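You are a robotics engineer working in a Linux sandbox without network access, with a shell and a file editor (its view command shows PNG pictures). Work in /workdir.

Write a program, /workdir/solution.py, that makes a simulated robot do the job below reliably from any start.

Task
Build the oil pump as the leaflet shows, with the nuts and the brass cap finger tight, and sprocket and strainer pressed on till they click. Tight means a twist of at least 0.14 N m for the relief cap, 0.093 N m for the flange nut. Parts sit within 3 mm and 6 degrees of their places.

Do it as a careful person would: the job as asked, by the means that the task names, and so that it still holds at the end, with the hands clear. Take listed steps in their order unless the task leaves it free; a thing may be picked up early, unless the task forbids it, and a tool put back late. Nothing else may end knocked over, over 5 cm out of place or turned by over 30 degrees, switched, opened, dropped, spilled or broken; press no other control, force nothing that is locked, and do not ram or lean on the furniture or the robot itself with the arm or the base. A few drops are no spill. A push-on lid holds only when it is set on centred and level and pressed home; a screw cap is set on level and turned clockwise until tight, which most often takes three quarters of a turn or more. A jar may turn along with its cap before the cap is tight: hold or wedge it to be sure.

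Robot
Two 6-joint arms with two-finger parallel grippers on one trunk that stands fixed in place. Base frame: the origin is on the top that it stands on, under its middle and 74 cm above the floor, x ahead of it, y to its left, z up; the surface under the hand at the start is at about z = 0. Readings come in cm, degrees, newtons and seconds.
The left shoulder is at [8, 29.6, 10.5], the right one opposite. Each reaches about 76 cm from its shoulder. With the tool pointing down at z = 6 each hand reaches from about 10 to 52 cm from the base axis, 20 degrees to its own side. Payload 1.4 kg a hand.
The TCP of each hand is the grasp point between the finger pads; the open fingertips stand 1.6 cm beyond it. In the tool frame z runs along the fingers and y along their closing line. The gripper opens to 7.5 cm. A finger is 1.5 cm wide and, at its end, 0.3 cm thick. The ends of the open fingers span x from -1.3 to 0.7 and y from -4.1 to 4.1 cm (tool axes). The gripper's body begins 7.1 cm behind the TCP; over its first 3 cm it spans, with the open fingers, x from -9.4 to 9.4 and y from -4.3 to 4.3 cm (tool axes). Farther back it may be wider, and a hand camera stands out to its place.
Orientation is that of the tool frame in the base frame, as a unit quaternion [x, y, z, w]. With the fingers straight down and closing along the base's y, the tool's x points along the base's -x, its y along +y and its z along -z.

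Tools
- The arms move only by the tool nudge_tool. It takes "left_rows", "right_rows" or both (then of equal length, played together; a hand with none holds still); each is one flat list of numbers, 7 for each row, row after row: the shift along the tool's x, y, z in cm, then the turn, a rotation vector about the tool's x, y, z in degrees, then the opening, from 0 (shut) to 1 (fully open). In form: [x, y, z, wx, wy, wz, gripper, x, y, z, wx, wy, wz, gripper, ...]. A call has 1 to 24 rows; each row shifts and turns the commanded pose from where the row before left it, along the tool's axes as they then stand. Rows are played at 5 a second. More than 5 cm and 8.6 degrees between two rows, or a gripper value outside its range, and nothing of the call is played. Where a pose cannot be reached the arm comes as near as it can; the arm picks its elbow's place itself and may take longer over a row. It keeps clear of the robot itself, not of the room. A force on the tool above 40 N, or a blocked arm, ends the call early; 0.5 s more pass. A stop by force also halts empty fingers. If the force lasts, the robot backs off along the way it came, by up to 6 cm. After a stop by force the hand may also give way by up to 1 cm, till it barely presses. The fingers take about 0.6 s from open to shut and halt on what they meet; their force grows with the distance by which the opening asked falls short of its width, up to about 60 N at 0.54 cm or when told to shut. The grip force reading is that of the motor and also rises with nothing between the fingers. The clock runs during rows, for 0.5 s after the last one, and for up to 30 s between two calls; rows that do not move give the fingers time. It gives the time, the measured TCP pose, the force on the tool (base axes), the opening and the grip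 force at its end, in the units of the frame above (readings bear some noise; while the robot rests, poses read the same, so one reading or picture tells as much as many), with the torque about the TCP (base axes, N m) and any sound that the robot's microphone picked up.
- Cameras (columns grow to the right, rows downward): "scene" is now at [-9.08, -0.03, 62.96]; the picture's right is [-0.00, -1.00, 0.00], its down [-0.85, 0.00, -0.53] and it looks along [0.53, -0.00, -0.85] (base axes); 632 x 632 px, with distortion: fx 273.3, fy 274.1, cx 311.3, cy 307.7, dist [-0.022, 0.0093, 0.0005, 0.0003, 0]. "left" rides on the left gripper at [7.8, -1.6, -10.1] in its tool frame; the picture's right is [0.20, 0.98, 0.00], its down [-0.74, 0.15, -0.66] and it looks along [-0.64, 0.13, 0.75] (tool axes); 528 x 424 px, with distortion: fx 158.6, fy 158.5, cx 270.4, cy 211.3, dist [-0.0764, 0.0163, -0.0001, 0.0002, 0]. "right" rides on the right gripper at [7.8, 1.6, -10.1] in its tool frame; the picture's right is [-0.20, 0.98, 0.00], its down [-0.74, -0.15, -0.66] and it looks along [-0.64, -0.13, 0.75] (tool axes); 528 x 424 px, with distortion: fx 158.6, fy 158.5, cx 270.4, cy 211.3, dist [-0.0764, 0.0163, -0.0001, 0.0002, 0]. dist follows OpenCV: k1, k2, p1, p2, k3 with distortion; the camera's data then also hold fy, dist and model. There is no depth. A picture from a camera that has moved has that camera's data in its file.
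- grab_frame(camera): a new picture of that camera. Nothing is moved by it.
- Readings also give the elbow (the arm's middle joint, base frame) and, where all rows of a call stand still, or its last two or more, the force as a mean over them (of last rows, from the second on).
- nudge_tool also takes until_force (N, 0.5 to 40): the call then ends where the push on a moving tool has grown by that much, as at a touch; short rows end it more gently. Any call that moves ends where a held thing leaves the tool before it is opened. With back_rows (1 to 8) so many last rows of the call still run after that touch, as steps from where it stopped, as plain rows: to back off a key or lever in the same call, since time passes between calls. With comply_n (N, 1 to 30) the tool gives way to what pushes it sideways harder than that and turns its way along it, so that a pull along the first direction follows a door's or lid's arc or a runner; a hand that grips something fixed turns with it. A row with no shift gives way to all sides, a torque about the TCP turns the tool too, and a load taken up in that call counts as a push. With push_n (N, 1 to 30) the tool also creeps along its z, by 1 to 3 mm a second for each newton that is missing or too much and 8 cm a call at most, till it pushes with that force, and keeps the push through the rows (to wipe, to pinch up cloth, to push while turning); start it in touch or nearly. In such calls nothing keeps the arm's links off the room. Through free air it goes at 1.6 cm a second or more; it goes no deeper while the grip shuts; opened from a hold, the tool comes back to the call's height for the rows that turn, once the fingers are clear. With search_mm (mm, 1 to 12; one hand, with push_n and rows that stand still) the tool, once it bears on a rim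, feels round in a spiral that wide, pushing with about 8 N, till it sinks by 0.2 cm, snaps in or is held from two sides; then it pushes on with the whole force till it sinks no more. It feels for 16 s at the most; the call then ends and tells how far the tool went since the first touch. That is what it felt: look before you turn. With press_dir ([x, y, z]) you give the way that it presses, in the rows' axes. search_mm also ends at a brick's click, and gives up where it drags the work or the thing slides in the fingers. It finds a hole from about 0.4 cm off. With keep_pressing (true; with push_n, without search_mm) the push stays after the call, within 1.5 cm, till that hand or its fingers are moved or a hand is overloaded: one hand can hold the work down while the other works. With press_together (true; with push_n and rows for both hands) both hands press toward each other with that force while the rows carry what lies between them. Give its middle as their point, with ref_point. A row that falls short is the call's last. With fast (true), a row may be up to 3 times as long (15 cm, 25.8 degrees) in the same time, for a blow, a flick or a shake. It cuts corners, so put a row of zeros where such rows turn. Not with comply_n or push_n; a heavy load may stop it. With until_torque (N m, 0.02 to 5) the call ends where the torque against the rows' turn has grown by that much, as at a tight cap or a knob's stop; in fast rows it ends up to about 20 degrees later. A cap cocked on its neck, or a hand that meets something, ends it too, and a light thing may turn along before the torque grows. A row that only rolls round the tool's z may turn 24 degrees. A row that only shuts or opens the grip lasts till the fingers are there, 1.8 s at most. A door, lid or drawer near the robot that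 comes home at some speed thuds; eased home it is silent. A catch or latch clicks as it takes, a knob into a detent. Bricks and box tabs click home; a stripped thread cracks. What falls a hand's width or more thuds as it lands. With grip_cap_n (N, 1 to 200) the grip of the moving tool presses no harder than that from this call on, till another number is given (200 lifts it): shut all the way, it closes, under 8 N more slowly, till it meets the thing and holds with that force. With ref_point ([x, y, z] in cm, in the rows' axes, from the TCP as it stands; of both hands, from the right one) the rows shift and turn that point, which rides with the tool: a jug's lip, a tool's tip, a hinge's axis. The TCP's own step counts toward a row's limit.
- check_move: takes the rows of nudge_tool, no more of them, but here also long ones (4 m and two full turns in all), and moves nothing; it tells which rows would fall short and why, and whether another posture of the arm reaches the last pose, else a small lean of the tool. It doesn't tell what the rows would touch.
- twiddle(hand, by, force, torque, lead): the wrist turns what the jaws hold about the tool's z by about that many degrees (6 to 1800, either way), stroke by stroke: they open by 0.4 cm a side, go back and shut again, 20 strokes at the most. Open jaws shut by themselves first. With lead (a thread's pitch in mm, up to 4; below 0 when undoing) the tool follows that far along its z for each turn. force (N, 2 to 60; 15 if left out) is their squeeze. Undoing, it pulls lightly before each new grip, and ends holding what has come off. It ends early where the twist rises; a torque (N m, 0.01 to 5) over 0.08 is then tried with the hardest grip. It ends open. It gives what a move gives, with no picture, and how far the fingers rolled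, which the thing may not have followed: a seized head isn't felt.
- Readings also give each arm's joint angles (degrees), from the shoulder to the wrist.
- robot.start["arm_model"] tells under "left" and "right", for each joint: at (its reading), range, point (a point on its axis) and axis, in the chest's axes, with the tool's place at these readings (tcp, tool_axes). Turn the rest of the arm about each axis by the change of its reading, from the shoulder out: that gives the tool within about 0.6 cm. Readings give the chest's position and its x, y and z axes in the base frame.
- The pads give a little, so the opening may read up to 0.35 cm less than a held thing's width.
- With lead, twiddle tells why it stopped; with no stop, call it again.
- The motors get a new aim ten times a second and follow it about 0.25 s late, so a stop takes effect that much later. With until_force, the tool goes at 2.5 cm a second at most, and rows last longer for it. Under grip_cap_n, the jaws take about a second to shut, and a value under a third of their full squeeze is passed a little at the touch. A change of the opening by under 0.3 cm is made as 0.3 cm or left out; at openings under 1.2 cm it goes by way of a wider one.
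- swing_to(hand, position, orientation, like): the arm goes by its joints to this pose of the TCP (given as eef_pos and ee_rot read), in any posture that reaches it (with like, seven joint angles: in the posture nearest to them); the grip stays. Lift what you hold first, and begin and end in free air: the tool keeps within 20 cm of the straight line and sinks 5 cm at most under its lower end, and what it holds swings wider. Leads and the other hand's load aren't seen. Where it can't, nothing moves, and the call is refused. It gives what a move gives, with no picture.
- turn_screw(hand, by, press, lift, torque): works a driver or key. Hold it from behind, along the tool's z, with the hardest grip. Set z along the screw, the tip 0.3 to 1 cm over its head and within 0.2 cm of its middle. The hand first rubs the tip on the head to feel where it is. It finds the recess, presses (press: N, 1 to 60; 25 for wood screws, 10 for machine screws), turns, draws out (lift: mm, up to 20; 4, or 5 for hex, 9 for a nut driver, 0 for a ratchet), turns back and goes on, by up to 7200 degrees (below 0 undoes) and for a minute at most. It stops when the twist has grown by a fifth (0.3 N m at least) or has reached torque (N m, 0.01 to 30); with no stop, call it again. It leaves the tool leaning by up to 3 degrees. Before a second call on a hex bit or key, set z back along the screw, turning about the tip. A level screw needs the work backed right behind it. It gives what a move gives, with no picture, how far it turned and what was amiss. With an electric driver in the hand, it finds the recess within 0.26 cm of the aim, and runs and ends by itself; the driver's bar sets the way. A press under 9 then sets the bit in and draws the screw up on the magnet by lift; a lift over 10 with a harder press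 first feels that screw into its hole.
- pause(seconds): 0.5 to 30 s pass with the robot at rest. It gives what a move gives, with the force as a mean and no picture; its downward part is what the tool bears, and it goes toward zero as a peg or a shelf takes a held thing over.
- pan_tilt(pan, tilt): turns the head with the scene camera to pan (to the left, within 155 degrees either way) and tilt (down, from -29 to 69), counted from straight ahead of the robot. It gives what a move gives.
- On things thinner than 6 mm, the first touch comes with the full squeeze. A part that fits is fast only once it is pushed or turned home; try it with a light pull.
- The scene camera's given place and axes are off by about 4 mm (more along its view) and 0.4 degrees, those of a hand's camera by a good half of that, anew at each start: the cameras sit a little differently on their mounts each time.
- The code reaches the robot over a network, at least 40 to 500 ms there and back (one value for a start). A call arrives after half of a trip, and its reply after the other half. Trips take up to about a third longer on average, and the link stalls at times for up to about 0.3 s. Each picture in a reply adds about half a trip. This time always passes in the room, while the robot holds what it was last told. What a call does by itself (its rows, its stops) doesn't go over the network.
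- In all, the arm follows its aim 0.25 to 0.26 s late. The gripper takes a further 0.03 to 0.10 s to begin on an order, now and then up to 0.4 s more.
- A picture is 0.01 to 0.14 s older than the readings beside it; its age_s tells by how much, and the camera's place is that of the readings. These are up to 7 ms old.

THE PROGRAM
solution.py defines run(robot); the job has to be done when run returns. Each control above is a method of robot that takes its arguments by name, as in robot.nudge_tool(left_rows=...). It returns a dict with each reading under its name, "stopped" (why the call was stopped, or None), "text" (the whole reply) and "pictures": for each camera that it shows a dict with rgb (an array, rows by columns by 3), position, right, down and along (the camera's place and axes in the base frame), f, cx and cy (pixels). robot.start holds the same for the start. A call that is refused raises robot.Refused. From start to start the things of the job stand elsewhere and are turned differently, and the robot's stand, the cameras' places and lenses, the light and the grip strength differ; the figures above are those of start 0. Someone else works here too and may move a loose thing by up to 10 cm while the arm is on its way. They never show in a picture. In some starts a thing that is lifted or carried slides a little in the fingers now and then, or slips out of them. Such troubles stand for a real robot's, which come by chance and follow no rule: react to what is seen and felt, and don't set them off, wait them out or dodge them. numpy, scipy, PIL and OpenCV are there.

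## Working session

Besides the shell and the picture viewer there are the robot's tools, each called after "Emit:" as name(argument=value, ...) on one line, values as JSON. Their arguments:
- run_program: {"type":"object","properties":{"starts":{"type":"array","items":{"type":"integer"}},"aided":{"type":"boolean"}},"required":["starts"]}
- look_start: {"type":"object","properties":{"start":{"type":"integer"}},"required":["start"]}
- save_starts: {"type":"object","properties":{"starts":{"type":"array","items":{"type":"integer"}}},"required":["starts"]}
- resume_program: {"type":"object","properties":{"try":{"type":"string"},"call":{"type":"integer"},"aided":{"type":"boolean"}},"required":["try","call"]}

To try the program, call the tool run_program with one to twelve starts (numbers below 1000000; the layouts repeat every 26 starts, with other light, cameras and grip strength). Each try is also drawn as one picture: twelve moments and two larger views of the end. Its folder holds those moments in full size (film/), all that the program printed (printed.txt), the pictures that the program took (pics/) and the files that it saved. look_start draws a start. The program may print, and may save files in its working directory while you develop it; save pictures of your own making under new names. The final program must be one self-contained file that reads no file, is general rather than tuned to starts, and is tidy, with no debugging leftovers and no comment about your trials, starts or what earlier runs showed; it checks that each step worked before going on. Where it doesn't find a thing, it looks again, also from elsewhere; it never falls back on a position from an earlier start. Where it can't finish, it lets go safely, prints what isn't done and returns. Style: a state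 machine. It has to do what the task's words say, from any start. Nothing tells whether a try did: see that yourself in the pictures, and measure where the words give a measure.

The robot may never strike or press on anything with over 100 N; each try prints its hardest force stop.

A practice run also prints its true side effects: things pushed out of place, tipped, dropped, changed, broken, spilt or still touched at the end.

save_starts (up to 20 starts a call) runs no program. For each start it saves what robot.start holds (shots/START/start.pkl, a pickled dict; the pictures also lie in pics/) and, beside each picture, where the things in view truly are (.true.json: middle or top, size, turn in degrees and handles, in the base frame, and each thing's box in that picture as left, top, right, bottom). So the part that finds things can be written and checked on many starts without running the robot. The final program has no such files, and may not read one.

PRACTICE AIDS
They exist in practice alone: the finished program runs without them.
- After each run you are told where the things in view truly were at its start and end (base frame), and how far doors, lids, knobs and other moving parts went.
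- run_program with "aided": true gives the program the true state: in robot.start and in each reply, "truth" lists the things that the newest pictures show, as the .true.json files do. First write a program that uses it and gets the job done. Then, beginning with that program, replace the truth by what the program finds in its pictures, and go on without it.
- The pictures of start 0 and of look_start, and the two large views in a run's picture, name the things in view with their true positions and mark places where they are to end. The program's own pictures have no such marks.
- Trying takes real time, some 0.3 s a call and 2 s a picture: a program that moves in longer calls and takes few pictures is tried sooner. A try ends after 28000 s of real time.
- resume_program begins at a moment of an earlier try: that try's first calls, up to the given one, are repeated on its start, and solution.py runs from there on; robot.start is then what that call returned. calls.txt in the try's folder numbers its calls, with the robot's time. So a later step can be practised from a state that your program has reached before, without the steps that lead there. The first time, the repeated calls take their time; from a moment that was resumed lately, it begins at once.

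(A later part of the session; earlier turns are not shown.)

View /workdir/tmp/a.png

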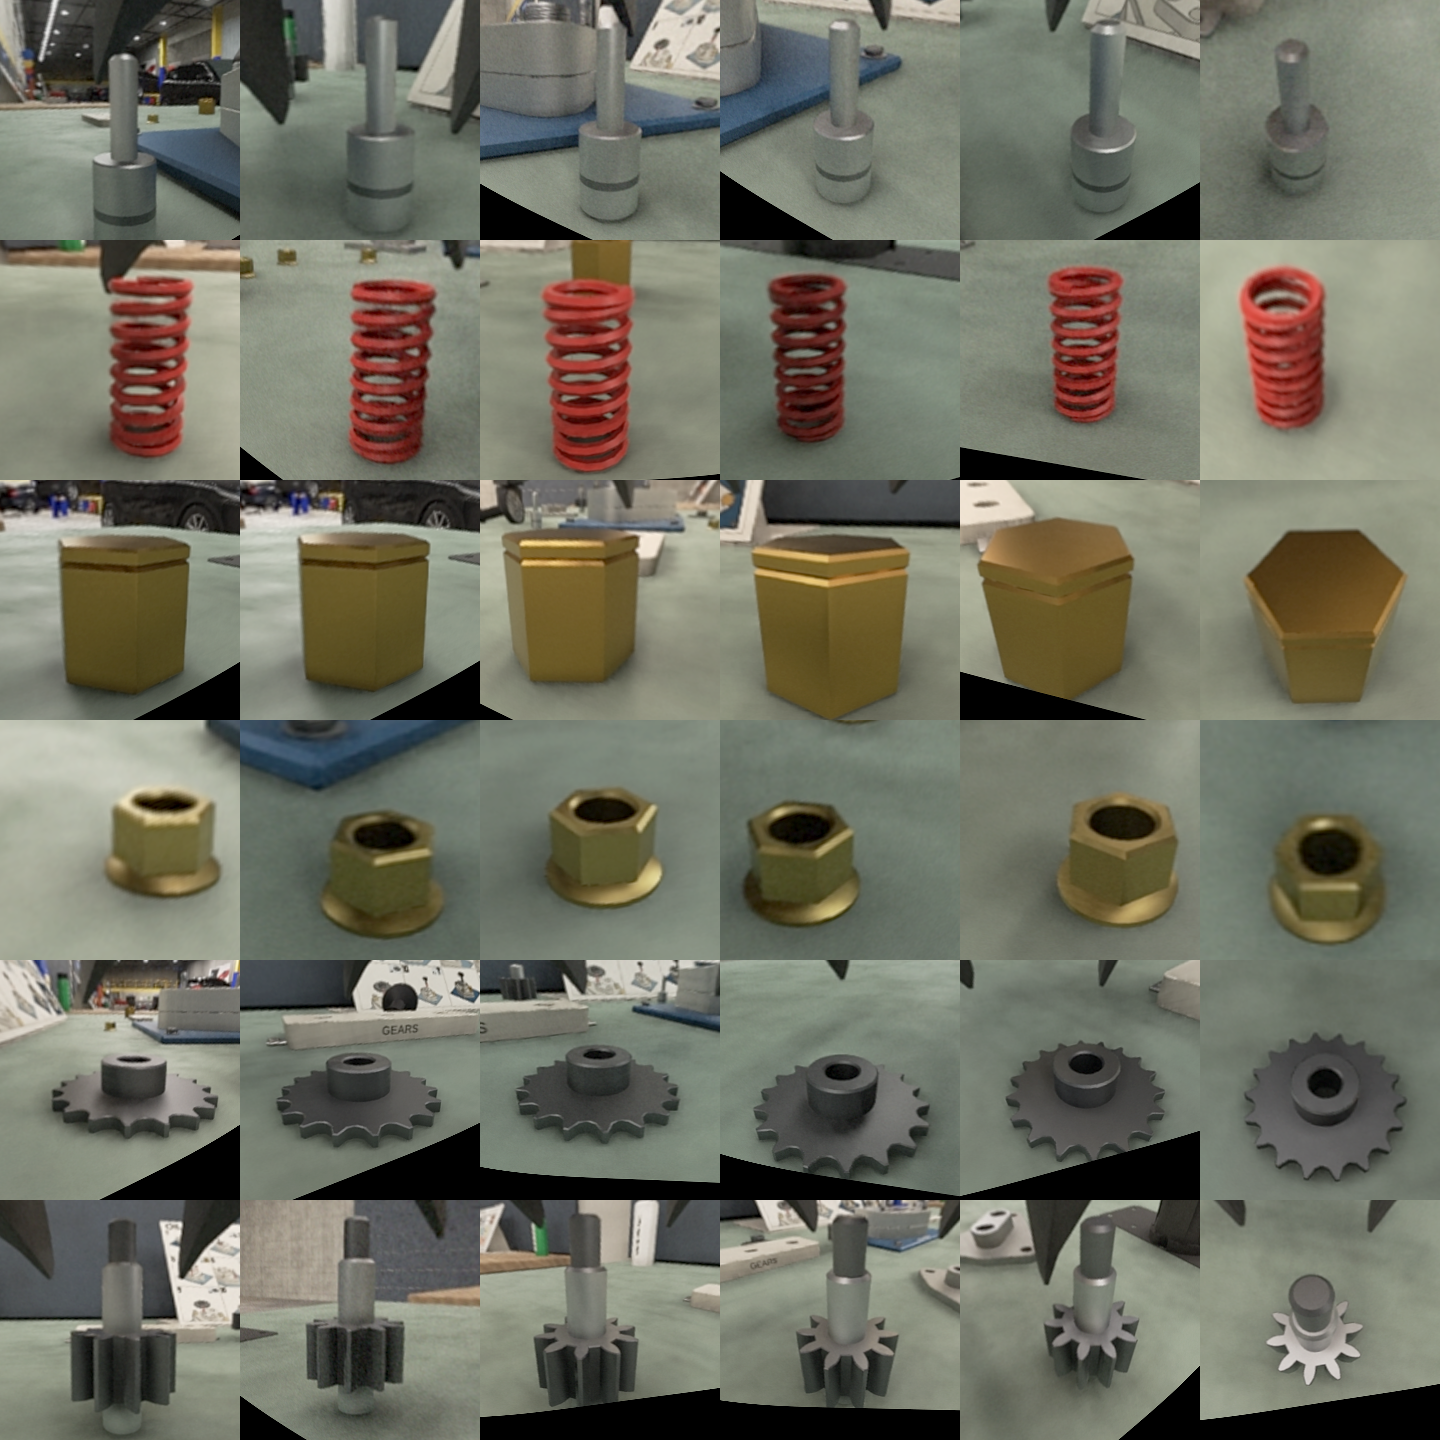

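```bash
cd /workdir && wc -l src/*.py dev/*.py lib.py tools.py && cat src/p1_geom.py src/p2_solid.py
```

```text
    66 src/explore_base.py
   116 src/p1_geom.py
   156 src/p2_solid.py
   191 src/p30_models.py
    50 src/p35_kinds.py
   217 src/p4_view.py
    30 src/p5_find.py
   188 src/p6_arm.py
    78 src/p7_bench.py
    87 src/p8_plan.py
    79 src/x_survey.py
    27 dev/ba.py
    19 dev/ba2.py
    27 dev/cal1.py
    32 dev/cal2.py
    59 dev/cal3.py
    32 dev/cal4.py
    60 dev/cal5.py
    24 dev/cal6.py
    32 dev/cal7.py
    44 dev/cal8.py
    36 dev/err.py
    32 dev/fing.py
    35 dev/parts.py
    18 dev/rec.py
    22 dev/x1.py
    25 dev/x2.py
    22 dev/x3.py
    54 dev/x_cal.py
   145 dev/xb.py
    90 lib.py
    32 tools.py
  2125 total
import itertools
import math
from dataclasses import dataclass, field
from functools import cached_property, lru_cache

import cv2
import numpy as np
from scipy import ndimage
from scipy.spatial import ConvexHull, cKDTree
from scipy.spatial.transform import Rotation


# ---------------------------------------------------------------------------
# Poses: 4 x 4 matrices, in centimetres and degrees
# ---------------------------------------------------------------------------

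UP = np.array([0.0, 0.0, 1.0])


def shift(x, y=None, z=None):
    offset = np.asarray(x, float) if y is None else np.stack(np.broadcast_arrays(x, y, z), -1)
    pose = np.tile(np.eye(4), offset.shape[:-1] + (1, 1))
    pose[..., :3, 3] = offset
    return pose


def turn(vector):
    """The pose that turns by a rotation vector."""
    pose = np.eye(4)
    pose[:3, :3] = cv2.Rodrigues(np.radians(np.asarray(vector, float)))[0]
    return pose


def turn_round(axis, angle):
    a, b = (axis + 1) % 3, (axis + 2) % 3
    pose = np.tile(np.eye(4), np.shape(angle) + (1, 1))
    pose[..., a, a] = pose[..., b, b] = np.cos(np.radians(angle))
    pose[..., b, a] = np.sin(np.radians(angle))
    pose[..., a, b] = -pose[..., b, a]
    return pose


def turn_x(angle):
    return turn_round(0, angle)


def turn_y(angle):
    return turn_round(1, angle)


def turn_z(angle):
    return turn_round(2, angle)


def turn_of(pose):
    """The rotation vector of a pose."""
    return Rotation.from_matrix(pose[..., :3, :3]).as_rotvec(degrees=True)


def turn_about(point, vector):
    return shift(point) @ turn(vector) @ shift(-np.asarray(point))


def inverse(pose):
    back = pose.copy()
    back[..., :3, :3] = np.swapaxes(pose[..., :3, :3], -1, -2)
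    back[..., :3, 3:] = -back[..., :3, :3] @ pose[..., :3, 3:]
    return back


def apply(pose, points):
    """Carries a point or a row of points along with a pose, or with each of many."""
    points = np.asarray(points, float)
    offset = pose[..., :3, 3] if points.ndim == 1 else pose[..., None, :3, 3]
    return points @ np.swapaxes(pose[..., :3, :3], -1, -2) + offset


def difference(a, b):
    """The shift and the turn, in the outer frame's axes, that take pose a to pose b."""
    return np.r_[b[:3, 3] - a[:3, 3], turn_of(b @ inverse(a))]


def moved(pose, step):
    return shift(step[:3]) @ turn_about(pose[:3, 3], step[3:]) @ pose


def length(vector):
    return float(np.linalg.norm(vector))


def unit(vectors):
    vectors = np.asarray(vectors, float)
    return vectors / (np.linalg.norm(vectors, axis=-1, keepdims=True) + 1e-12)


def wrap(angle, period=360.0):
    return (angle + period / 2) % period - period / 2


def bearing(vector):
    return math.degrees(math.atan2(vector[1], vector[0]))


def turn_between(a, b):
    """The shortest rotation vector that takes direction a to direction b."""
    axis = np.cross(a, b)
    return unit(axis) * math.degrees(math.atan2(length(axis), np.dot(a, b)))


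def tilt_of(pose):
    return np.degrees(np.arccos(np.clip(pose[..., 2, 2], -1, 1)))


def combinations(*axes):
    """Each combination of the axes' values, as one flat array for each axis."""
    return [column.ravel() for column in np.meshgrid(*axes, indexing="ij")]
# ---------------------------------------------------------------------------
# Shapes: stacks of prisms and cones that know their own edges
# ---------------------------------------------------------------------------

def circle(radius, x=0.0, y=0.0, corners=36):
    angles = np.arange(corners) * 2 * np.pi / corners
    return np.c_[x + radius * np.cos(angles), y + radius * np.sin(angles)]


def rectangle(width, depth, x=0.0, y=0.0):
    return np.array([(-1, -1), (1, -1), (1, 1), (-1, 1)]) * (width / 2, depth / 2) + (x, y)


def hull(*outlines):
    points = np.vstack(outlines)
    return points[ConvexHull(points).vertices]


def toothed(teeth, flank):
    """The outline of a wheel; flank lists (radius, half width) from a tooth's root to its tip."""
    tooth = [(r, -w, 0) for r, w in flank] + [(r, w, 0) for r, w in flank[::-1]]
    return np.vstack([apply(turn_z(360 * k / teeth), tooth)[:, :2] for k in range(teeth)])


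HIDDEN, FAINT, CLEAR = range(3)


@dataclass
class Layer:
    """An outline drawn from height low to high; a convex one may end there in another outline, head.

    shows tells how well the lower rim, the upper rim and the corners between them can be seen:
    a faint edge counts only where it borders on the background.
    """
    outline: np.ndarray
    low: float
    high: float
    head: np.ndarray = None
    hole: bool = False
    shows: tuple = (CLEAR, CLEAR, CLEAR)

    def rings(self):
        head = self.outline if self.head is None else self.head
        return [np.c_[ring, np.full(len(ring), z)] for ring, z in ((self.outline, self.low), (head, self.high))]

    def walls(self):
        foot, head = self.rings()
        return unit(np.cross(np.roll(foot, -1, 0) - foot, head - foot))


def bore(outline, low, high):
    return Layer(outline, low, high, hole=True, shows=(CLEAR if low == 0 else HIDDEN, CLEAR, HIDDEN))


def turned(profile, x=0.0, y=0.0):
    """The layers of a round piece, from its profile as (height, radius) pairs."""
    return [Layer(circle(r0, x, y), z0, z1, None if r0 == r1 else circle(r1, x, y), shows=(FAINT, FAINT, FAINT))
            for (z0, r0), (z1, r1) in zip(profile, profile[1:]) if z1 > z0]


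class Solid:
    CELL = 0.04
    CREASE = math.cos(math.radians(40))

    def __init__(self, layers, spacing=0.15):
        corners = np.vstack([ring for layer in layers if not layer.hole for ring in layer.rings()])
        self.corners = corners[ConvexHull(corners).vertices]
        self.least, self.most = corners.min(0), corners.max(0)
        self.height = self.most[2]
        self.radius = np.hypot(corners[:, 0], corners[:, 1]).max()
        self.layers = [(layer, self._inside_test(layer)) for layer in layers]
        samples = [edge for layer in layers for edge in self._edges(layer, spacing)]
        points, along, first, second, shows = (np.concatenate(column) for column in zip(*samples))
        around = [self.contains(points + 0.08 * (a * unit(first + second) + b * unit(first - second)))
                  for a, b in ((1, 0), (-1, 0), (0, 1), (0, -1))]
        sharp = np.sum(first * second, 1) < self.CREASE
        real = (~around[0] & around[1]) & (shows != HIDDEN) & ~(sharp & (around[2] != around[3]))
        self.points, self.along, self.clear = points[real], along[real], (sharp & (shows == CLEAR))[real]
        self.faces = first[real], second[real]

    def _inside_test(self, layer):
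        if layer.head is not None:
            walls = layer.walls()
            offsets = np.sum(walls * layer.rings()[0], 1)
            return lambda points: np.all(points @ walls.T < offsets, 1)
        size = np.ceil((self.most - self.least)[:2] / self.CELL).astype(int) + 2
        corners = np.round((layer.outline - self.least[:2]) / self.CELL * 16).astype(np.int32)
        mask = cv2.fillPoly(np.zeros(size[::-1], np.uint8), [corners], 1, shift=4).T > 0
        return lambda points: mask[tuple(np.round((points[:, :2] - self.least[:2]) / self.CELL).astype(int).T)]

    @staticmethod
    def _edges(layer, spacing):
        """Yields points on edges, with the edge's direction, its two faces' normals and how it shows."""
        foot, head = layer.rings()
        walls = layer.walls() * (-1 if layer.hole else 1)
        for shows, ring, normal in zip(layer.shows, (foot, head), (-UP, UP)):
            sides = np.roll(ring, -1, 0) - ring
            ends = np.r_[0, np.cumsum(np.linalg.norm(sides, axis=1))]
            number = max(16, int(ends[-1] / spacing))
            marks = (np.arange(number) + 0.5) * ends[-1] / number
            side = np.searchsorted(ends, marks) - 1
            along = unit(sides[side])
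            for sign in (1, -1):
                yield (ring[side] + along * (marks - ends[side])[:, None], along, walls[side],
                       np.tile(sign * normal, (number, 1)), np.full(number, shows))
        number = int(np.linalg.norm(head - foot, axis=1).max() / spacing)
        for k in range(number):
            yield (foot + (head - foot) * (k + 0.5) / number, unit(head - foot), walls, np.roll(walls, 1, 0),
                   np.full(len(foot), layer.shows[2]))

    def contains(self, points):
        result = np.zeros(points.shape[:-1], bool)
        near = np.all((points > self.least) & (points < self.most), axis=-1)
        points = points[near]
        inside = np.zeros(len(points), bool)
        for layer, test in self.layers:
            level = np.flatnonzero((points[:, 2] >= layer.low) & (points[:, 2] < layer.high))
            inside[level[test(points[level])]] = not layer.hole
        result[near] = inside
        return result

    def hides(self, points, eye):
        """Which of the points the solid hides from the eye (all in the solid's frame)."""
        rays = eye - points
        reach = np.linalg.norm(rays, axis=1)
        rays = rays / reach[:, None] + 1e-9
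        a, b = (self.least - points) / rays, (self.most - points) / rays
        enter = np.maximum(np.minimum(a, b).max(1), 0.1)
        leave = np.minimum(np.maximum(a, b).min(1), reach)
        crossing = np.flatnonzero(leave > enter)
        steps = enter[crossing, None] + (leave - enter)[crossing, None] * np.linspace(0.02, 1, 36) ** 1.5
        hidden = np.zeros(len(points), bool)
        hidden[crossing] = self.contains(points[crossing, None] + steps[..., None] * rays[crossing, None]).any(1)
        return hidden

    def edges_seen_from(self, eye):
        first, second = (np.sum(face * (eye - self.points), 1) > 0 for face in self.faces)
        index = np.flatnonzero((first != second) | (self.clear & first))
        lifted = self.points[index] + 0.07 * unit(self.faces[0][index] + self.faces[1][index])
        return index[~self.hides(lifted, eye)]

    @cached_property
    def _distance_field(self):
        cell = max(0.08, (self.most - self.least).max() / 100)
        origin = self.least - 1.5 + cell / 2
        axes = [np.arange(low, high + 1.5, cell) for low, high in zip(origin, self.most)]
        outside = ~self.contains(np.stack(np.meshgrid(*axes, indexing="ij"), -1))
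        return origin, cell, (ndimage.distance_transform_edt(outside) - 0.5) * cell

    def distance(self, points):
        """How far points in the solid's frame are from it, at the least."""
        origin, cell, distances = self._distance_field
        cells = (points - origin) / cell
        nearest = np.clip(cells, 0, np.array(distances.shape) - 1)
        within = distances[tuple(np.moveaxis(np.round(nearest).astype(int), -1, 0))]
        return np.sign(within) * np.hypot(within, np.linalg.norm(cells - nearest, axis=-1) * cell)
```

```bash
cd /workdir && cat src/p30_models.py src/p35_kinds.py
```

```text
# ---------------------------------------------------------------------------
# The pump. Its frame lies on the bench under the middle between the gears, with
# x toward the relief valve; each part's frame lies at its foot, on its axis.
# ---------------------------------------------------------------------------

SHAFTS = ((-1.6, 0.0), (1.6, 0.0))
STUDS = ((-5.2, 0.0), (2.4, 3.5), (2.4, -3.5))
VALVE = (7.2, 0.0)
PORT = (-2.4, 6.0)
PLATE_SIZE, PLATE_MIDDLE = (19.6, 15.0), (1.0, 1.32)
PLATE_TOP, POCKET_FLOOR, BODY_TOP, VALVE_TOP, STUD_TOP = 0.77, 2.58, 4.8, 5.57, 6.95
COVER_PLATE = 0.8


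def body_outline(inset):
    return hull(*(circle(radius - inset, x, y) for radius, x, y in (
        (1.27, -5.24, 0), (1.49, 2.38, -3.28), (1.76, 7.14, 0.02), (1.7, -2.35, 5.92), (1.39, -2.5, -2.29))))


BODY = Solid([
    Layer(rectangle(*PLATE_SIZE, *PLATE_MIDDLE), 0, PLATE_TOP - 0.13, shows=(FAINT, FAINT, HIDDEN)),
    Layer(rectangle(*np.subtract(PLATE_SIZE, 0.15), *PLATE_MIDDLE), PLATE_TOP - 0.13, PLATE_TOP,
          shows=(HIDDEN, FAINT, HIDDEN)),
    *(Layer(circle(0.72, PLATE_MIDDLE[0] + x, PLATE_MIDDLE[1] + y), PLATE_TOP, PLATE_TOP + 0.12,
            shows=(CLEAR, FAINT, HIDDEN)) for x in (-8.6, 8.6) for y in (-6.3, 6.3)),
    *(Layer(circle(0.55, PLATE_MIDDLE[0] + x, PLATE_MIDDLE[1] + y), PLATE_TOP + 0.12, PLATE_TOP + 0.55,
            shows=(HIDDEN, HIDDEN, HIDDEN)) for x in (-8.6, 8.6) for y in (-6.3, 6.3)),
    Layer(body_outline(0), PLATE_TOP, BODY_TOP - 0.07, shows=(HIDDEN, CLEAR, HIDDEN)),
    Layer(body_outline(0.07), BODY_TOP - 0.07, BODY_TOP, shows=(HIDDEN, FAINT, HIDDEN)),
    Layer(circle(1.0, *VALVE), BODY_TOP, VALVE_TOP, shows=(CLEAR, FAINT, FAINT)),
    *(Layer(circle(0.38, *stud), BODY_TOP, STUD_TOP, shows=(CLEAR, FAINT, FAINT)) for stud in STUDS),
    *(bore(circle(1.99, *shaft), POCKET_FLOOR, BODY_TOP) for shaft in SHAFTS),
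    *(bore(circle(0.73, *shaft), PLATE_TOP, POCKET_FLOOR) for shaft in SHAFTS),
    bore(circle(0.71, *VALVE), 1.0, VALVE_TOP),
    bore(circle(0.815, *PORT), 1.0, BODY_TOP)], 0.25)

GEAR_WHEEL = Layer(toothed(10, ((1.22, 0.225), (1.55, 0.19), (1.9, 0.07))), 1.4, 3.55, shows=(FAINT, CLEAR, FAINT))
GEAR_FOOT = turned(((0, 0.58), (0.12, 0.7), (1.4, 0.7)))
LONG_GEAR = Solid([*GEAR_FOOT, GEAR_WHEEL,
                   *turned(((3.55, 0.7), (5.6, 0.7), (5.72, 0.58), (5.72, 0.5), (7.28, 0.5), (7.4, 0.38)))])
SHORT_GEAR = Solid([*GEAR_FOOT, GEAR_WHEEL, *turned(((3.55, 0.7), (4.68, 0.7), (4.8, 0.58)))])
COVER = Solid([
    Layer(hull(*(circle(1.07, *stud) for stud in STUDS), *(circle(2.55, *shaft) for shaft in SHAFTS)), 0, COVER_PLATE),
    Layer(hull(*(circle(1.16, *shaft) for shaft in SHAFTS)), COVER_PLATE, 2.2, shows=(FAINT, CLEAR, FAINT)),
    *(bore(circle(0.48, *stud), 0, COVER_PLATE) for stud in STUDS),
    *(bore(circle(0.755, *shaft), 0, 2.2) for shaft in SHAFTS)], 0.2)
NUT = Solid([*turned(((0, 0.85), (0.15, 0.85), (0.3, 0.72))),
             Layer(circle(0.745, corners=6), 0.3, 1.1, shows=(CLEAR, CLEAR, FAINT)), bore(circle(0.425), 0, 1.1)], 0.1)
PISTON = Solid([Layer(circle(0.68), 0, 2.15), *turned(((2.15, 0.3), (4.2, 0.3)))], 0.1)
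SPRING = Solid([*turned(((0, 0.6), (2.6, 0.6))), bore(circle(0.415), 0.01, 2.6)], 0.1)
CAP = Solid([Layer(circle(1.5, corners=6), 0, 2.8),
             Layer(circle(1.5, corners=6), 2.8, 2.9, circle(1.39, corners=6), shows=(FAINT, FAINT, FAINT)),
             bore(circle(1.03), 0, 2.4)])
SPROCKET = Solid([Layer(toothed(21, ((2.33, 0.24), (2.7, 0.04))), 0, 0.32, shows=(FAINT, CLEAR, HIDDEN)),
                  Layer(circle(1.0), 0.32, 1.4), bore(circle(0.53), 0, 1.4)])
STRAINER = Solid(turned(((0, 0.68), (0.12, 0.8), (1.4, 0.8), (1.4, 1.07), (1.65, 1.07), (1.65, 0.8), (5.5, 0.8),
                         (6.5, 2.4), (7.4, 2.4))))

LARGE_RACK = Solid([Layer(rectangle(17.0, 5.66), 0, 1.6, shows=(FAINT, CLEAR, FAINT)),
                    Layer(rectangle(20.6, 2.4), 0, 0.3, shows=(HIDDEN, HIDDEN, HIDDEN)),
                    *(bore(circle(0.75, x), 0.3, 1.6) for x in (-5.7, 0, 5.7))], 0.3)
SMALL_RACK = Solid([Layer(rectangle(11.0, 4.0), 0, 1.3, shows=(FAINT, CLEAR, FAINT)),
                    Layer(rectangle(14.6, 2.4), 0, 0.3, shows=(HIDDEN, HIDDEN, HIDDEN)),
                    *(bore(circle(0.7, x), 0.3, 1.3) for x in (-2.7, 2.7))], 0.3)
LEAFLET = Solid([Layer(rectangle(42, 19.3), 0, 26.5, rectangle(42, 0.3, 0, 3.5), shows=(FAINT, CLEAR, CLEAR))], 0.6)


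# ---------------------------------------------------------------------------
# The arms' build
# ---------------------------------------------------------------------------

SIDE = {"right": 1, "left": -1}
JOINT_AXES = (2, 1, 1, 1, 0, 2)
JOINT_LEAST = np.array([-148.0, -88, 2, -88, 2, -118])
JOINT_MOST = np.array([173.0, 118, 175, 88, 178, 118])
SHOULDER_OUT, UPPER_ARM, FOREARM, ELBOW_KINK, WRIST = 2.0, 26.4, 25.22, 13.76, 7.4
WRIST_TO_TOOL = np.array([4.4, 0.0, 16.63])
FULL_OPENING = 7.5
DRAWN_IN = np.array([0.0, -35, 100, 70, 90, 0])
UPPER_ARM_BALLS = 4
POINTING_DOWN = turn_y(180)
# Cross-sections of a finger in the tool frame: z, back and front in x, inner and outer face in y.
FINGER = ((-4.81, -5.87, 0.65, 0.286, 2.244), (-1.25, -3.02, 0.65, 0.11, 0.761),
          (1.27, -0.60, 0.65, -0.013, 0.311), (1.374, -0.16, 0.50, -0.018, 0.15))
POLE = Solid([Layer(rectangle(9, 9), 0, 3), Layer(rectangle(6, 6), 3, 66, rectangle(18, 8, -6))], 5)
ARM_FOOT = Solid([Layer(rectangle(8, 21), 0, 1.5), Layer(circle(6, corners=12), 1.5, 12)], 5)


@lru_cache(maxsize=64)
def fingers(opening):
    layers = []
    for side in (-1, 1):
        rings = [rectangle(front - back, outer - inner, (front + back) / 2, side * (opening + inner + outer) / 2)
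                 for _, back, front, inner, outer in FINGER]
        layers += [Layer(rings[k], FINGER[k][0], FINGER[k + 1][0], rings[k + 1],
                         shows=(HIDDEN, FAINT if k == 2 else HIDDEN, FAINT)) for k in range(3)]
    return Solid(layers)


def arm_root(side):
    return np.array([6.0, -30.0 * side, 10.5])


def camera_mount(side):
    """Where a hand's camera is meant to sit in the tool frame."""
    right, along = unit((-0.203 * side, 0.979, 0)), unit((-0.643, -0.1333 * side, 0.7543))
    mount = shift(7.8, 1.6 * side, -10.1)
    mount[:3, :3] = Rotation.from_matrix(np.c_[right, np.cross(along, right), along]).as_matrix()
    return mount


def link_frames(side, joints):
    """The frames of the six links, each with its origin in its joint, and then the tool's."""
    q = np.moveaxis(np.asarray(joints, float), -1, 0)
    steps = (shift(arm_root(side)) @ turn_z(side * q[0]),
             shift(SHOULDER_OUT, 0, 0) @ turn_y(q[1]),
             shift(0, 0, UPPER_ARM) @ turn_y(q[2] - ELBOW_KINK),
             shift(0, 0, FOREARM) @ turn_y(q[3] + ELBOW_KINK),
             shift(0, 0, WRIST) @ turn_x(side * (q[4] - 90)),
             turn_z(side * q[5]),
             shift(WRIST_TO_TOOL))
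    return list(itertools.accumulate(steps, np.matmul))


def joint_motions(side, joints, point):
    """How a point of the tool shifts (cm) and the tool turns for a radian of each joint: one row a joint."""
    frames = link_frames(side, joints)
    axes = np.stack([frame[..., :3, axis] * (1 if axis == 1 else side) for frame, axis in zip(frames, JOINT_AXES)], -2)
    levers = np.stack([apply(frames[6], point) - frame[..., :3, 3] for frame in frames[:6]], -2)
    return np.concatenate([np.cross(axes, levers), axes], -1)


def joints_for(side, tool):
    """The joint angles for a tool pose, or for each of many; NaN where the arm is too short."""
    x, y, z = np.moveaxis(apply(tool, -WRIST_TO_TOOL) - arm_root(side), -1, 0)
    swing = np.arctan2(y, x)
    hand = turn_z(-np.degrees(swing)) @ tool
    pitch = np.arctan2(hand[..., 0, 2], hand[..., 2, 2]) % (2 * np.pi)
    out, up = np.hypot(x, y) - SHOULDER_OUT - WRIST * np.sin(pitch), z - WRIST * np.cos(pitch)
    cosine = (out ** 2 + up ** 2 - UPPER_ARM ** 2 - FOREARM ** 2) / (2 * UPPER_ARM * FOREARM)
    bend = np.arccos(np.where(np.abs(cosine) < 1, cosine, np.nan))
    shoulder = np.arctan2(out, up) - np.arctan2(FOREARM * np.sin(bend), UPPER_ARM + FOREARM * cosine)
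    elbow = bend + np.radians(ELBOW_KINK)
    yaw = np.pi / 2 - side * np.arcsin(np.clip(hand[..., 1, 2], -1, 1))
    roll = np.arctan2(hand[..., 1, 0], hand[..., 1, 1])
    return np.degrees(np.stack([side * swing, shoulder, elbow, pitch - shoulder - elbow, yaw, side * roll], -1))


def balls_along(start, end, radius, number):
    return np.c_[np.linspace(start, end, number), np.full(number, radius)]


@lru_cache(maxsize=64)
def finger_balls(opening):
    """Balls (x, y, z, radius) that cover the fingers, in the tool frame."""
    balls = []
    for z, number in ((1.38, 3), (0.85, 4), (0.1, 4), (-0.7, 5), (-1.6, 5), (-2.7, 4), (-3.9, 4)):
        back, front, inner, outer = (np.interp(z, *np.array(FINGER).T[[0, k]]) for k in (1, 2, 3, 4))
        radius = max((outer - inner) / 2, 0.17)
        for y in np.array([-1, 1]) * (opening / 2 + inner + radius):
            balls.append(balls_along((back + radius, y, z), (front - radius, y, z), radius, number))
    return np.vstack(balls)


@lru_cache(maxsize=64)
def hand_balls(side, opening):
    """Balls that cover the gripper's body and the camera, in the tool frame."""
    slides = [balls_along((-9.0, y, -5.7), (-0.4, y, -5.7), 1.3, 6) for y in (-opening / 2 - 1.2, opening / 2 + 1.2)]
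    housing = [balls_along((-8.4, y, -7.8), (-0.9, y, -7.8), 2.0, 4) for y in (-2.8, 0, 2.8)]
    camera = camera_mount(side)[:3, 3]
    return np.vstack([*slides, *housing, balls_along((-4.4, 0, -11), (-4.4, 0, -18), 3.8, 3), [(-8, 0, -10.5, 2.5)],
                      balls_along((0, 0, -14), camera, 1.2, 5), [(*(camera + (0.4, 0, -0.5)), 2.0)]])


def arm_balls(side, joints, opening, carried):
    """The centres and radii of balls that cover an arm, with some room to spare, its fingers and their load."""
    frames = link_frames(side, joints)
    links = ((frames[1], balls_along((0, 0, 8), (0, 0, UPPER_ARM), 5.0, UPPER_ARM_BALLS)),
             (frames[2] @ turn_y(ELBOW_KINK), balls_along((-6, 0, 0), (-6, 0, 24.5), 4.2, 6)),
             (frames[3], balls_along((0, 0, WRIST), (-7, 0, WRIST), 4.0, 3)),
             (frames[6], hand_balls(side, round(opening, 1)) + (0, 0, 0, 0.3)),
             (frames[6], finger_balls(round(opening, 1))),
             (frames[6], carried))
    return (np.concatenate([apply(frame, balls[:, :3]) for frame, balls in links], -2),
            np.concatenate([balls[:, 3] for _, balls in links]))


def ease(joints):
    """How many degrees the joints are from the nearest end of their range, or from a stretched elbow."""
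    spare = np.minimum(joints - JOINT_LEAST - (0, 0, 28, 0, 0, 0), JOINT_MOST - joints).min(-1)
    return np.nan_to_num(spare, nan=-99.0)
# ---------------------------------------------------------------------------
# The parts: where each may be gripped, and where it belongs
# ---------------------------------------------------------------------------

@dataclass
class Hold:
    """A place to grip a part: its height and width there, how well it serves, and its offset from the axis."""
    height: float
    width: float
    merit: float = 0.0
    offset: float = 0.0


@dataclass(eq=False)
class Kind:
    """A kind of part. It looks the same after each turn by period, or after any turn if that is 0."""
    name: str
    solid: Solid
    period: float
    holds: tuple
    flats: tuple = tuple(range(0, 360, 15))
    squeeze: float = 40.0


HEXAGON = tuple(range(0, 360, 60))
LONG = Kind("long shaft gear", LONG_GEAR, 36, (Hold(5.0, 1.4), Hold(6.6, 1.0, -0.5), Hold(2.4, 3.7, -3)))
SHORT = Kind("short shaft gear", SHORT_GEAR, 36, (Hold(4.2, 1.4), Hold(2.4, 3.7, -3)))
LID = Kind("pump cover", COVER, 360, (Hold(1.65, 2.32), Hold(1.65, 2.32, -1, 1.2), Hold(1.65, 2.32, -1, -1.2)), (0, 180))
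FLANGE_NUT = Kind("flange nut", NUT, 60, (Hold(0.9, 1.29),), HEXAGON)
RELIEF_PISTON = Kind("relief piston", PISTON, 0, (Hold(3.7, 0.6), Hold(1.5, 1.36, -2)))
RELIEF_SPRING = Kind("relief spring", SPRING, 0, (Hold(2.1, 1.2), Hold(1.3, 1.2, -1)), squeeze=15)
RELIEF_CAP = Kind("relief cap", CAP, 60, (Hold(1.9, 2.6),), HEXAGON)
DRIVE = Kind("drive sprocket", SPROCKET, 0, (Hold(0.95, 2.0),))
FILTER = Kind("oil strainer", STRAINER, 0, (Hold(4.4, 1.6), Hold(3.0, 1.6, -1), Hold(6.95, 4.8, -1)))


@dataclass(eq=False)
class Thing:
    """Something on the bench; while it is carried, its pose is in the tool frame."""
    solid: Solid
    pose: np.ndarray
    kind: Kind = None

    @property
    def middle(self):
        return apply(self.pose, (self.solid.least + self.solid.most) / 2)

    def balls(self):
        points = self.solid.points[np.linspace(0, len(self.solid.points) - 1, 40).astype(int)]
        return np.c_[apply(self.pose, points), np.zeros(len(points))]
```

```bash
cd /workdir && cat src/p4_view.py src/p5_find.py
```

```text
# ---------------------------------------------------------------------------
# Pictures, and fitting shapes to the edges in them
# ---------------------------------------------------------------------------

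EDGE_CONTRAST = 5.0
DIRECTIONS = 12


class View:
    """A picture with its camera; pose takes the camera's frame to the base frame."""

    def __init__(self, picture):
        self.rgb = np.asarray(picture["rgb"])
        self.image = cv2.GaussianBlur(self.rgb.astype(np.float32), (0, 0), 0.6)
        self.focal = np.array([picture["f"], picture.get("fy", picture["f"])])
        self.centre = np.array([picture["cx"], picture["cy"]]) - 0.5
        self.lens = np.array(picture.get("dist", np.zeros(5)), float)
        axes = np.column_stack([picture["right"], picture["down"], picture["along"]])
        self.pose = shift(picture["position"])
        self.pose[:3, :3] = Rotation.from_matrix(axes).as_matrix()
        self.usable = np.zeros(self.rgb.shape[:2], np.uint8)
        self.usable[3:-3, 3:-3] = 1

    @property
    def eye(self):
        return self.pose[:3, 3]

    def project(self, points):
        local = (np.asarray(points, float) - self.eye) @ self.pose[:3, :3]
        depth = np.maximum(local[..., 2], 1e-3)
        x, y = (np.clip(local[..., k] / depth, -4, 4) for k in (0, 1))
        k1, k2, p1, p2, k3 = self.lens
        r2 = x * x + y * y
        gain = 1 + r2 * (k1 + r2 * (k2 + r2 * k3))
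        bent = np.stack([x * gain + 2 * p1 * x * y + p2 * (r2 + 2 * x * x),
                         y * gain + p1 * (r2 + 2 * y * y) + 2 * p2 * x * y], -1)
        return bent * self.focal + self.centre

    def rays(self, pixels):
        flat = ((np.asarray(pixels, float) - self.centre) / self.focal).reshape(-1, 1, 2)
        flat = cv2.undistortPointsIter(flat, np.eye(3), self.lens, None, None, (cv2.TERM_CRITERIA_COUNT, 30, 0))
        return unit(np.c_[flat[:, 0], np.ones(len(flat))]) @ self.pose[:3, :3].T

    def on_level(self, pixels, height):
        rays = self.rays(pixels)
        return self.eye + rays * ((height - self.eye[2]) / np.minimum(rays[:, 2:], -1e-3))

    def sample(self, pixels, image=None, smooth=cv2.INTER_LINEAR):
        """Values of an image at pixels, which are given as an array of two dimensions or three."""
        image = self.image if image is None else image
        grid = np.asarray(pixels, np.float32)
        if grid.size == 0:
            return np.zeros(grid.shape[:-1] + image.shape[2:], image.dtype)
        values = cv2.remap(image, grid.reshape(len(grid), -1, 2), None, smooth)
        return values.reshape(grid.shape[:-1] + image.shape[2:])

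    def shows(self, pixels):
        return self.sample(pixels, self.usable, cv2.INTER_NEAREST) > 0

    @cached_property
    def colours(self):
        """How much greyer (less green), warmer (red against blue) and lighter each pixel is than the bench."""
        red, green, blue = np.moveaxis(np.log(self.image + 6), -1, 0)
        colours = np.stack([(red + blue) / 2 - green, red - blue, green], -1)
        bench = (np.abs(colours[..., 0] + 0.14) < 0.06) & (np.abs(colours[..., 1]) < 0.35) & (green > 4.2)
        return colours - (np.median(colours[bench], 0) if bench.sum() > 2000 else np.float32((-0.13, 0, 4.9)))

    @cached_property
    def edge_distances(self):
        """For each of the directions, every pixel's distance from an edge whose normal points that way."""
        soft = cv2.GaussianBlur(self.image, (0, 0), 0.6)
        dx, dy = (cv2.Scharr(soft, -1, *order, scale=1 / 32) for order in ((1, 0), (0, 1)))
        xx, yy = contrast(dx) ** 2, contrast(dy) ** 2
        angle = np.arctan2(contrast(dx + dy) ** 2 - xx - yy, xx - yy) / 2
        size = np.sqrt(xx + yy) * 100
        edges = cv2.Canny((size * np.cos(angle)).astype(np.int16), (size * np.sin(angle)).astype(np.int16),
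                          70 * EDGE_CONTRAST, 130 * EDGE_CONTRAST, L2gradient=True) > 0
        sector = angle / np.pi * DIRECTIONS
        maps = [edges & (np.abs(wrap(sector - k, DIRECTIONS)) < 1.2) for k in range(DIRECTIONS)]
        maps = np.stack([cv2.distanceTransform((~m).astype(np.uint8), cv2.DIST_L2, 3) for m in maps])
        return np.minimum(maps, 100)


class Outline:
    """The edges of a solid as one view should show them."""

    def __init__(self, view, solid, pose, others=()):
        index = solid.edges_seen_from(apply(inverse(pose), view.eye))
        self.whole = len(index)
        index = index[view.shows(view.project(apply(pose, solid.points[index])))]
        for other, other_pose in others:
            back = inverse(other_pose)
            index = index[~other.hides(apply(back @ pose, solid.points[index]), apply(back, view.eye))]
        self.view, self.index = view, index
        self.points, self.along = solid.points[index], solid.along[index]

    def place(self, pose):
        """The points in the base frame, their pixels, and the edges' directions and normals there."""
        points = apply(pose, self.points)
        pixels = self.view.project(points)
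        along = unit(self.view.project(points + 0.02 * self.along @ pose[:3, :3].T) - pixels)
        return points, pixels, along, along[:, ::-1] * (1, -1)

    def measure(self, pose, reach):
        """Looks across each edge for the picture's edge.

        Gives the points, the pixels that each moves across its edge per cm, the way
        to the edge in pixels, and a weight that is zero where there is none.
        """
        points, pixels, along, normals = self.place(pose)
        offsets = np.arange(-reach - 1.5, reach + 1.51, 0.5)
        lines = pixels[:, None] + offsets[:, None] * normals[:, None]
        profile = sum(self.view.sample(lines + side * along[:, None], smooth=cv2.INTER_CUBIC)
                      for side in (-0.8, 0, 0.8)) / 3
        slope = contrast(profile[:, 2:] - profile[:, :-2]) * self.view.shows(lines[:, 1:-1])
        before, here, after = slope[:, :-2], slope[:, 1:-1], slope[:, 2:]
        strength = here ** 2 / (here ** 2 + EDGE_CONTRAST ** 2)
        peaks = (here > before) & (here >= after) & (before > 0) & (after > 0)
        merit = peaks * strength * here ** 0.3 * np.exp(-0.7 * (offsets[2:-2] / reach) ** 2)
        best = np.arange(len(points)), merit.argmax(1)
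        bend = np.minimum(before[best] - 2 * here[best] + after[best], -1e-6)
        way = offsets[2:-2][best[1]] + 0.25 * np.clip((before[best] - after[best]) / bend, -1, 1)
        gain = np.stack([np.sum((self.view.project(points + step) - pixels) * normals, 1) / 0.01
                         for step in np.eye(3) * 0.01], 1)
        return points, gain, way, strength[best] * peaks[best]


def contrast(change):
    """The size of a colour difference, with hue counted more than brightness."""
    grey = change.mean(-1)
    return np.sqrt(grey ** 2 + 2.0 * np.sum((change - grey[..., None]) ** 2, -1))


def covariance(doubt):
    return np.asarray(doubt, float) if np.ndim(doubt) == 2 else np.diag(np.square(doubt))


@dataclass
class Fit:
    pose: np.ndarray
    support: float
    count: int
    doubt: np.ndarray


def fit(solid, pose, views, doubt, pivot=None, others=(), reaches=(4, 3, 2, 1.5, 1.5), expected=None):
    """Moves a solid (or one for each view) till its edges lie on those of the views.

    doubt tells how far it may be off the expected pose: along the axes of pivot in cm,
    then about them in degrees, or as a covariance. support is the share of its edges found.
    """
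    shapes = solid if isinstance(solid, list) else [solid] * len(views)
    expected = pose if expected is None else expected
    pivot = shift(expected[:3, 3]) if pivot is None else pivot
    back = inverse(pivot)
    stiffness = np.linalg.inv(covariance(doubt))
    information, support, count = stiffness, 0.0, 0
    for round_, reach in enumerate(reaches):
        if round_ % 2 == 0:
            outlines = [Outline(view, shape, pose, others) for view, shape in zip(views, shapes)]
            outlines = [outline for outline in outlines if len(outline.points) > 3]
        if not outlines:
            return Fit(pose, 0.0, 0, covariance(doubt))
        measured = [outline.measure(pose, reach) for outline in outlines]
        points, gain, way, weight = (np.concatenate(column) for column in zip(*measured))
        gain = gain @ pivot[:3, :3]
        slopes = np.c_[gain, np.radians(np.cross(apply(back, points), gain))]
        strayed = back @ pose @ inverse(expected) @ pivot
        strayed = np.r_[strayed[:3, 3], turn_of(strayed)]
        step = np.zeros(6)
        for scale in np.array([1.0, 0.6, 0.4, 0.3, 0.3]) * reach:
            trust = weight / (1 + ((way - slopes @ step) / scale) ** 2) ** 2 / max(1.0, reach / 2) ** 2
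            information = slopes.T @ (slopes * trust[:, None]) + stiffness
            step = np.linalg.solve(information, slopes.T @ (trust * way) - stiffness @ strayed)
        pose = pivot @ shift(step[:3]) @ turn(step[3:]) @ back @ pose
        support, count = float(np.mean(weight * np.exp(-((way - slopes @ step) / 0.9) ** 2))), len(way)
    return Fit(pose, support, count, np.linalg.inv(information))


def search(solid, pose, view, doubt, pivot=None, others=(), tries=3000, keep=4):
    """The few distinct poses, within about twice the doubt, whose edges lie nearest to those of the view."""
    outline = Outline(view, solid, pose, others)
    if len(outline.points) < 4:
        return [pose]
    random = np.random.default_rng(0)
    pivot = shift(pose[:3, 3]) if pivot is None else pivot
    local = inverse(pivot) @ pose
    some = random.permutation(len(outline.points))[:120]
    ends = apply(local, np.r_[outline.points[some], outline.points[some] + 0.05 * outline.along[some]])
    limit = np.array(view.usable.shape[::-1]) - 1

    def distances(steps):
        turns = pivot[:3, :3] @ Rotation.from_rotvec(steps[:, 3:], degrees=True).as_matrix()
        placed = ends @ turns.transpose(0, 2, 1) + apply(pivot, steps[:, :3])[:, None]
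        pixels, ahead = np.split(view.project(placed), 2, axis=1)
        along = ahead - pixels
        sector = np.round(np.arctan2(-along[..., 0], along[..., 1]) / np.pi * DIRECTIONS).astype(int)
        cell = np.clip(np.round(pixels).astype(int), 0, limit)
        return pixels, view.edge_distances[sector % DIRECTIONS, cell[..., 1], cell[..., 0]]

    scale = np.linalg.cholesky(covariance(doubt)).T
    steps = random.normal(size=(tries, 6)) @ scale
    pixels, gaps = distances(steps)
    scatter = float(np.median(np.linalg.norm(pixels - pixels.mean(0), axis=-1)))
    for share, survivors in ((0.3, 30), (0.15, 16), (0.07, 8), (0.0, keep)):
        tolerance = max(1.2, share * scatter)
        merit = np.mean(1 / (1 + (gaps / tolerance) ** 2), 1)
        best = []
        while len(best) < survivors and merit.max() > 0:
            best.append(merit.argmax())
            merit[np.abs(pixels[:, :12] - pixels[best[-1], :12]).mean((1, 2)) < max(1.0, tolerance / 3)] = 0
        steps = steps[best]
        if share:
            brood = np.repeat(steps, tries // 3 // len(steps), 0)
            steps = np.r_[steps, brood + random.normal(size=brood.shape) @ scale * share]
            pixels, gaps = distances(steps)
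    return [pivot @ shift(step[:3]) @ turn(step[3:]) @ local for step in steps]
# ---------------------------------------------------------------------------
# Finding things in pictures
# ---------------------------------------------------------------------------

def patches(mask, least):
    """The outlines, in pixels, of the connected patches of a mask."""
    outlines, _ = cv2.findContours(mask.astype(np.uint8), cv2.RETR_LIST, cv2.CHAIN_APPROX_NONE)
    return [outline[:, 0] for outline in outlines if -cv2.contourArea(outline, oriented=True) > least]


def best_fit(solid, poses, view, doubt, pivot=None, others=()):
    """The best fit of a solid near any of some poses."""
    fits = [fit(solid, start, [view], doubt, pivot, others, expected=pose)
            for pose in poses for start in search(solid, pose, view, doubt, pivot, others, keep=3)]
    return max(fits, key=lambda found: found.support, default=None)


def find_body(view):
    """The pump body's fit, starting from its blue plate, which may show in two pieces."""
    pieces = [view.on_level(outline, PLATE_TOP)[:, :2].astype(np.float32)
              for outline in patches(view.colours[..., 1] < -0.5, 30)]
    plates = []
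    for pair in itertools.combinations_with_replacement([p for p in pieces if np.abs(p).max() < 90], 2):
        middle, sides, angle = cv2.minAreaRect(np.vstack(pair))
        plate = shift(*middle, 0) @ turn_z(angle + 90 * (sides[0] < sides[1]))
        plates.append((length(np.subtract((max(sides), min(sides)), PLATE_SIZE)), plate))
    poses = [plate @ turn_z(angle) @ shift(-PLATE_MIDDLE[0], -PLATE_MIDDLE[1], 0)
             for misfit, plate in sorted(plates, key=lambda entry: entry[0])[:2] if misfit < 4 for angle in (0, 180)]
    found = best_fit(BODY, poses, view, (0.8, 0.8, 0.01, 0.01, 0.01, 4))
    return found if found and found.support > 0.5 else None
```

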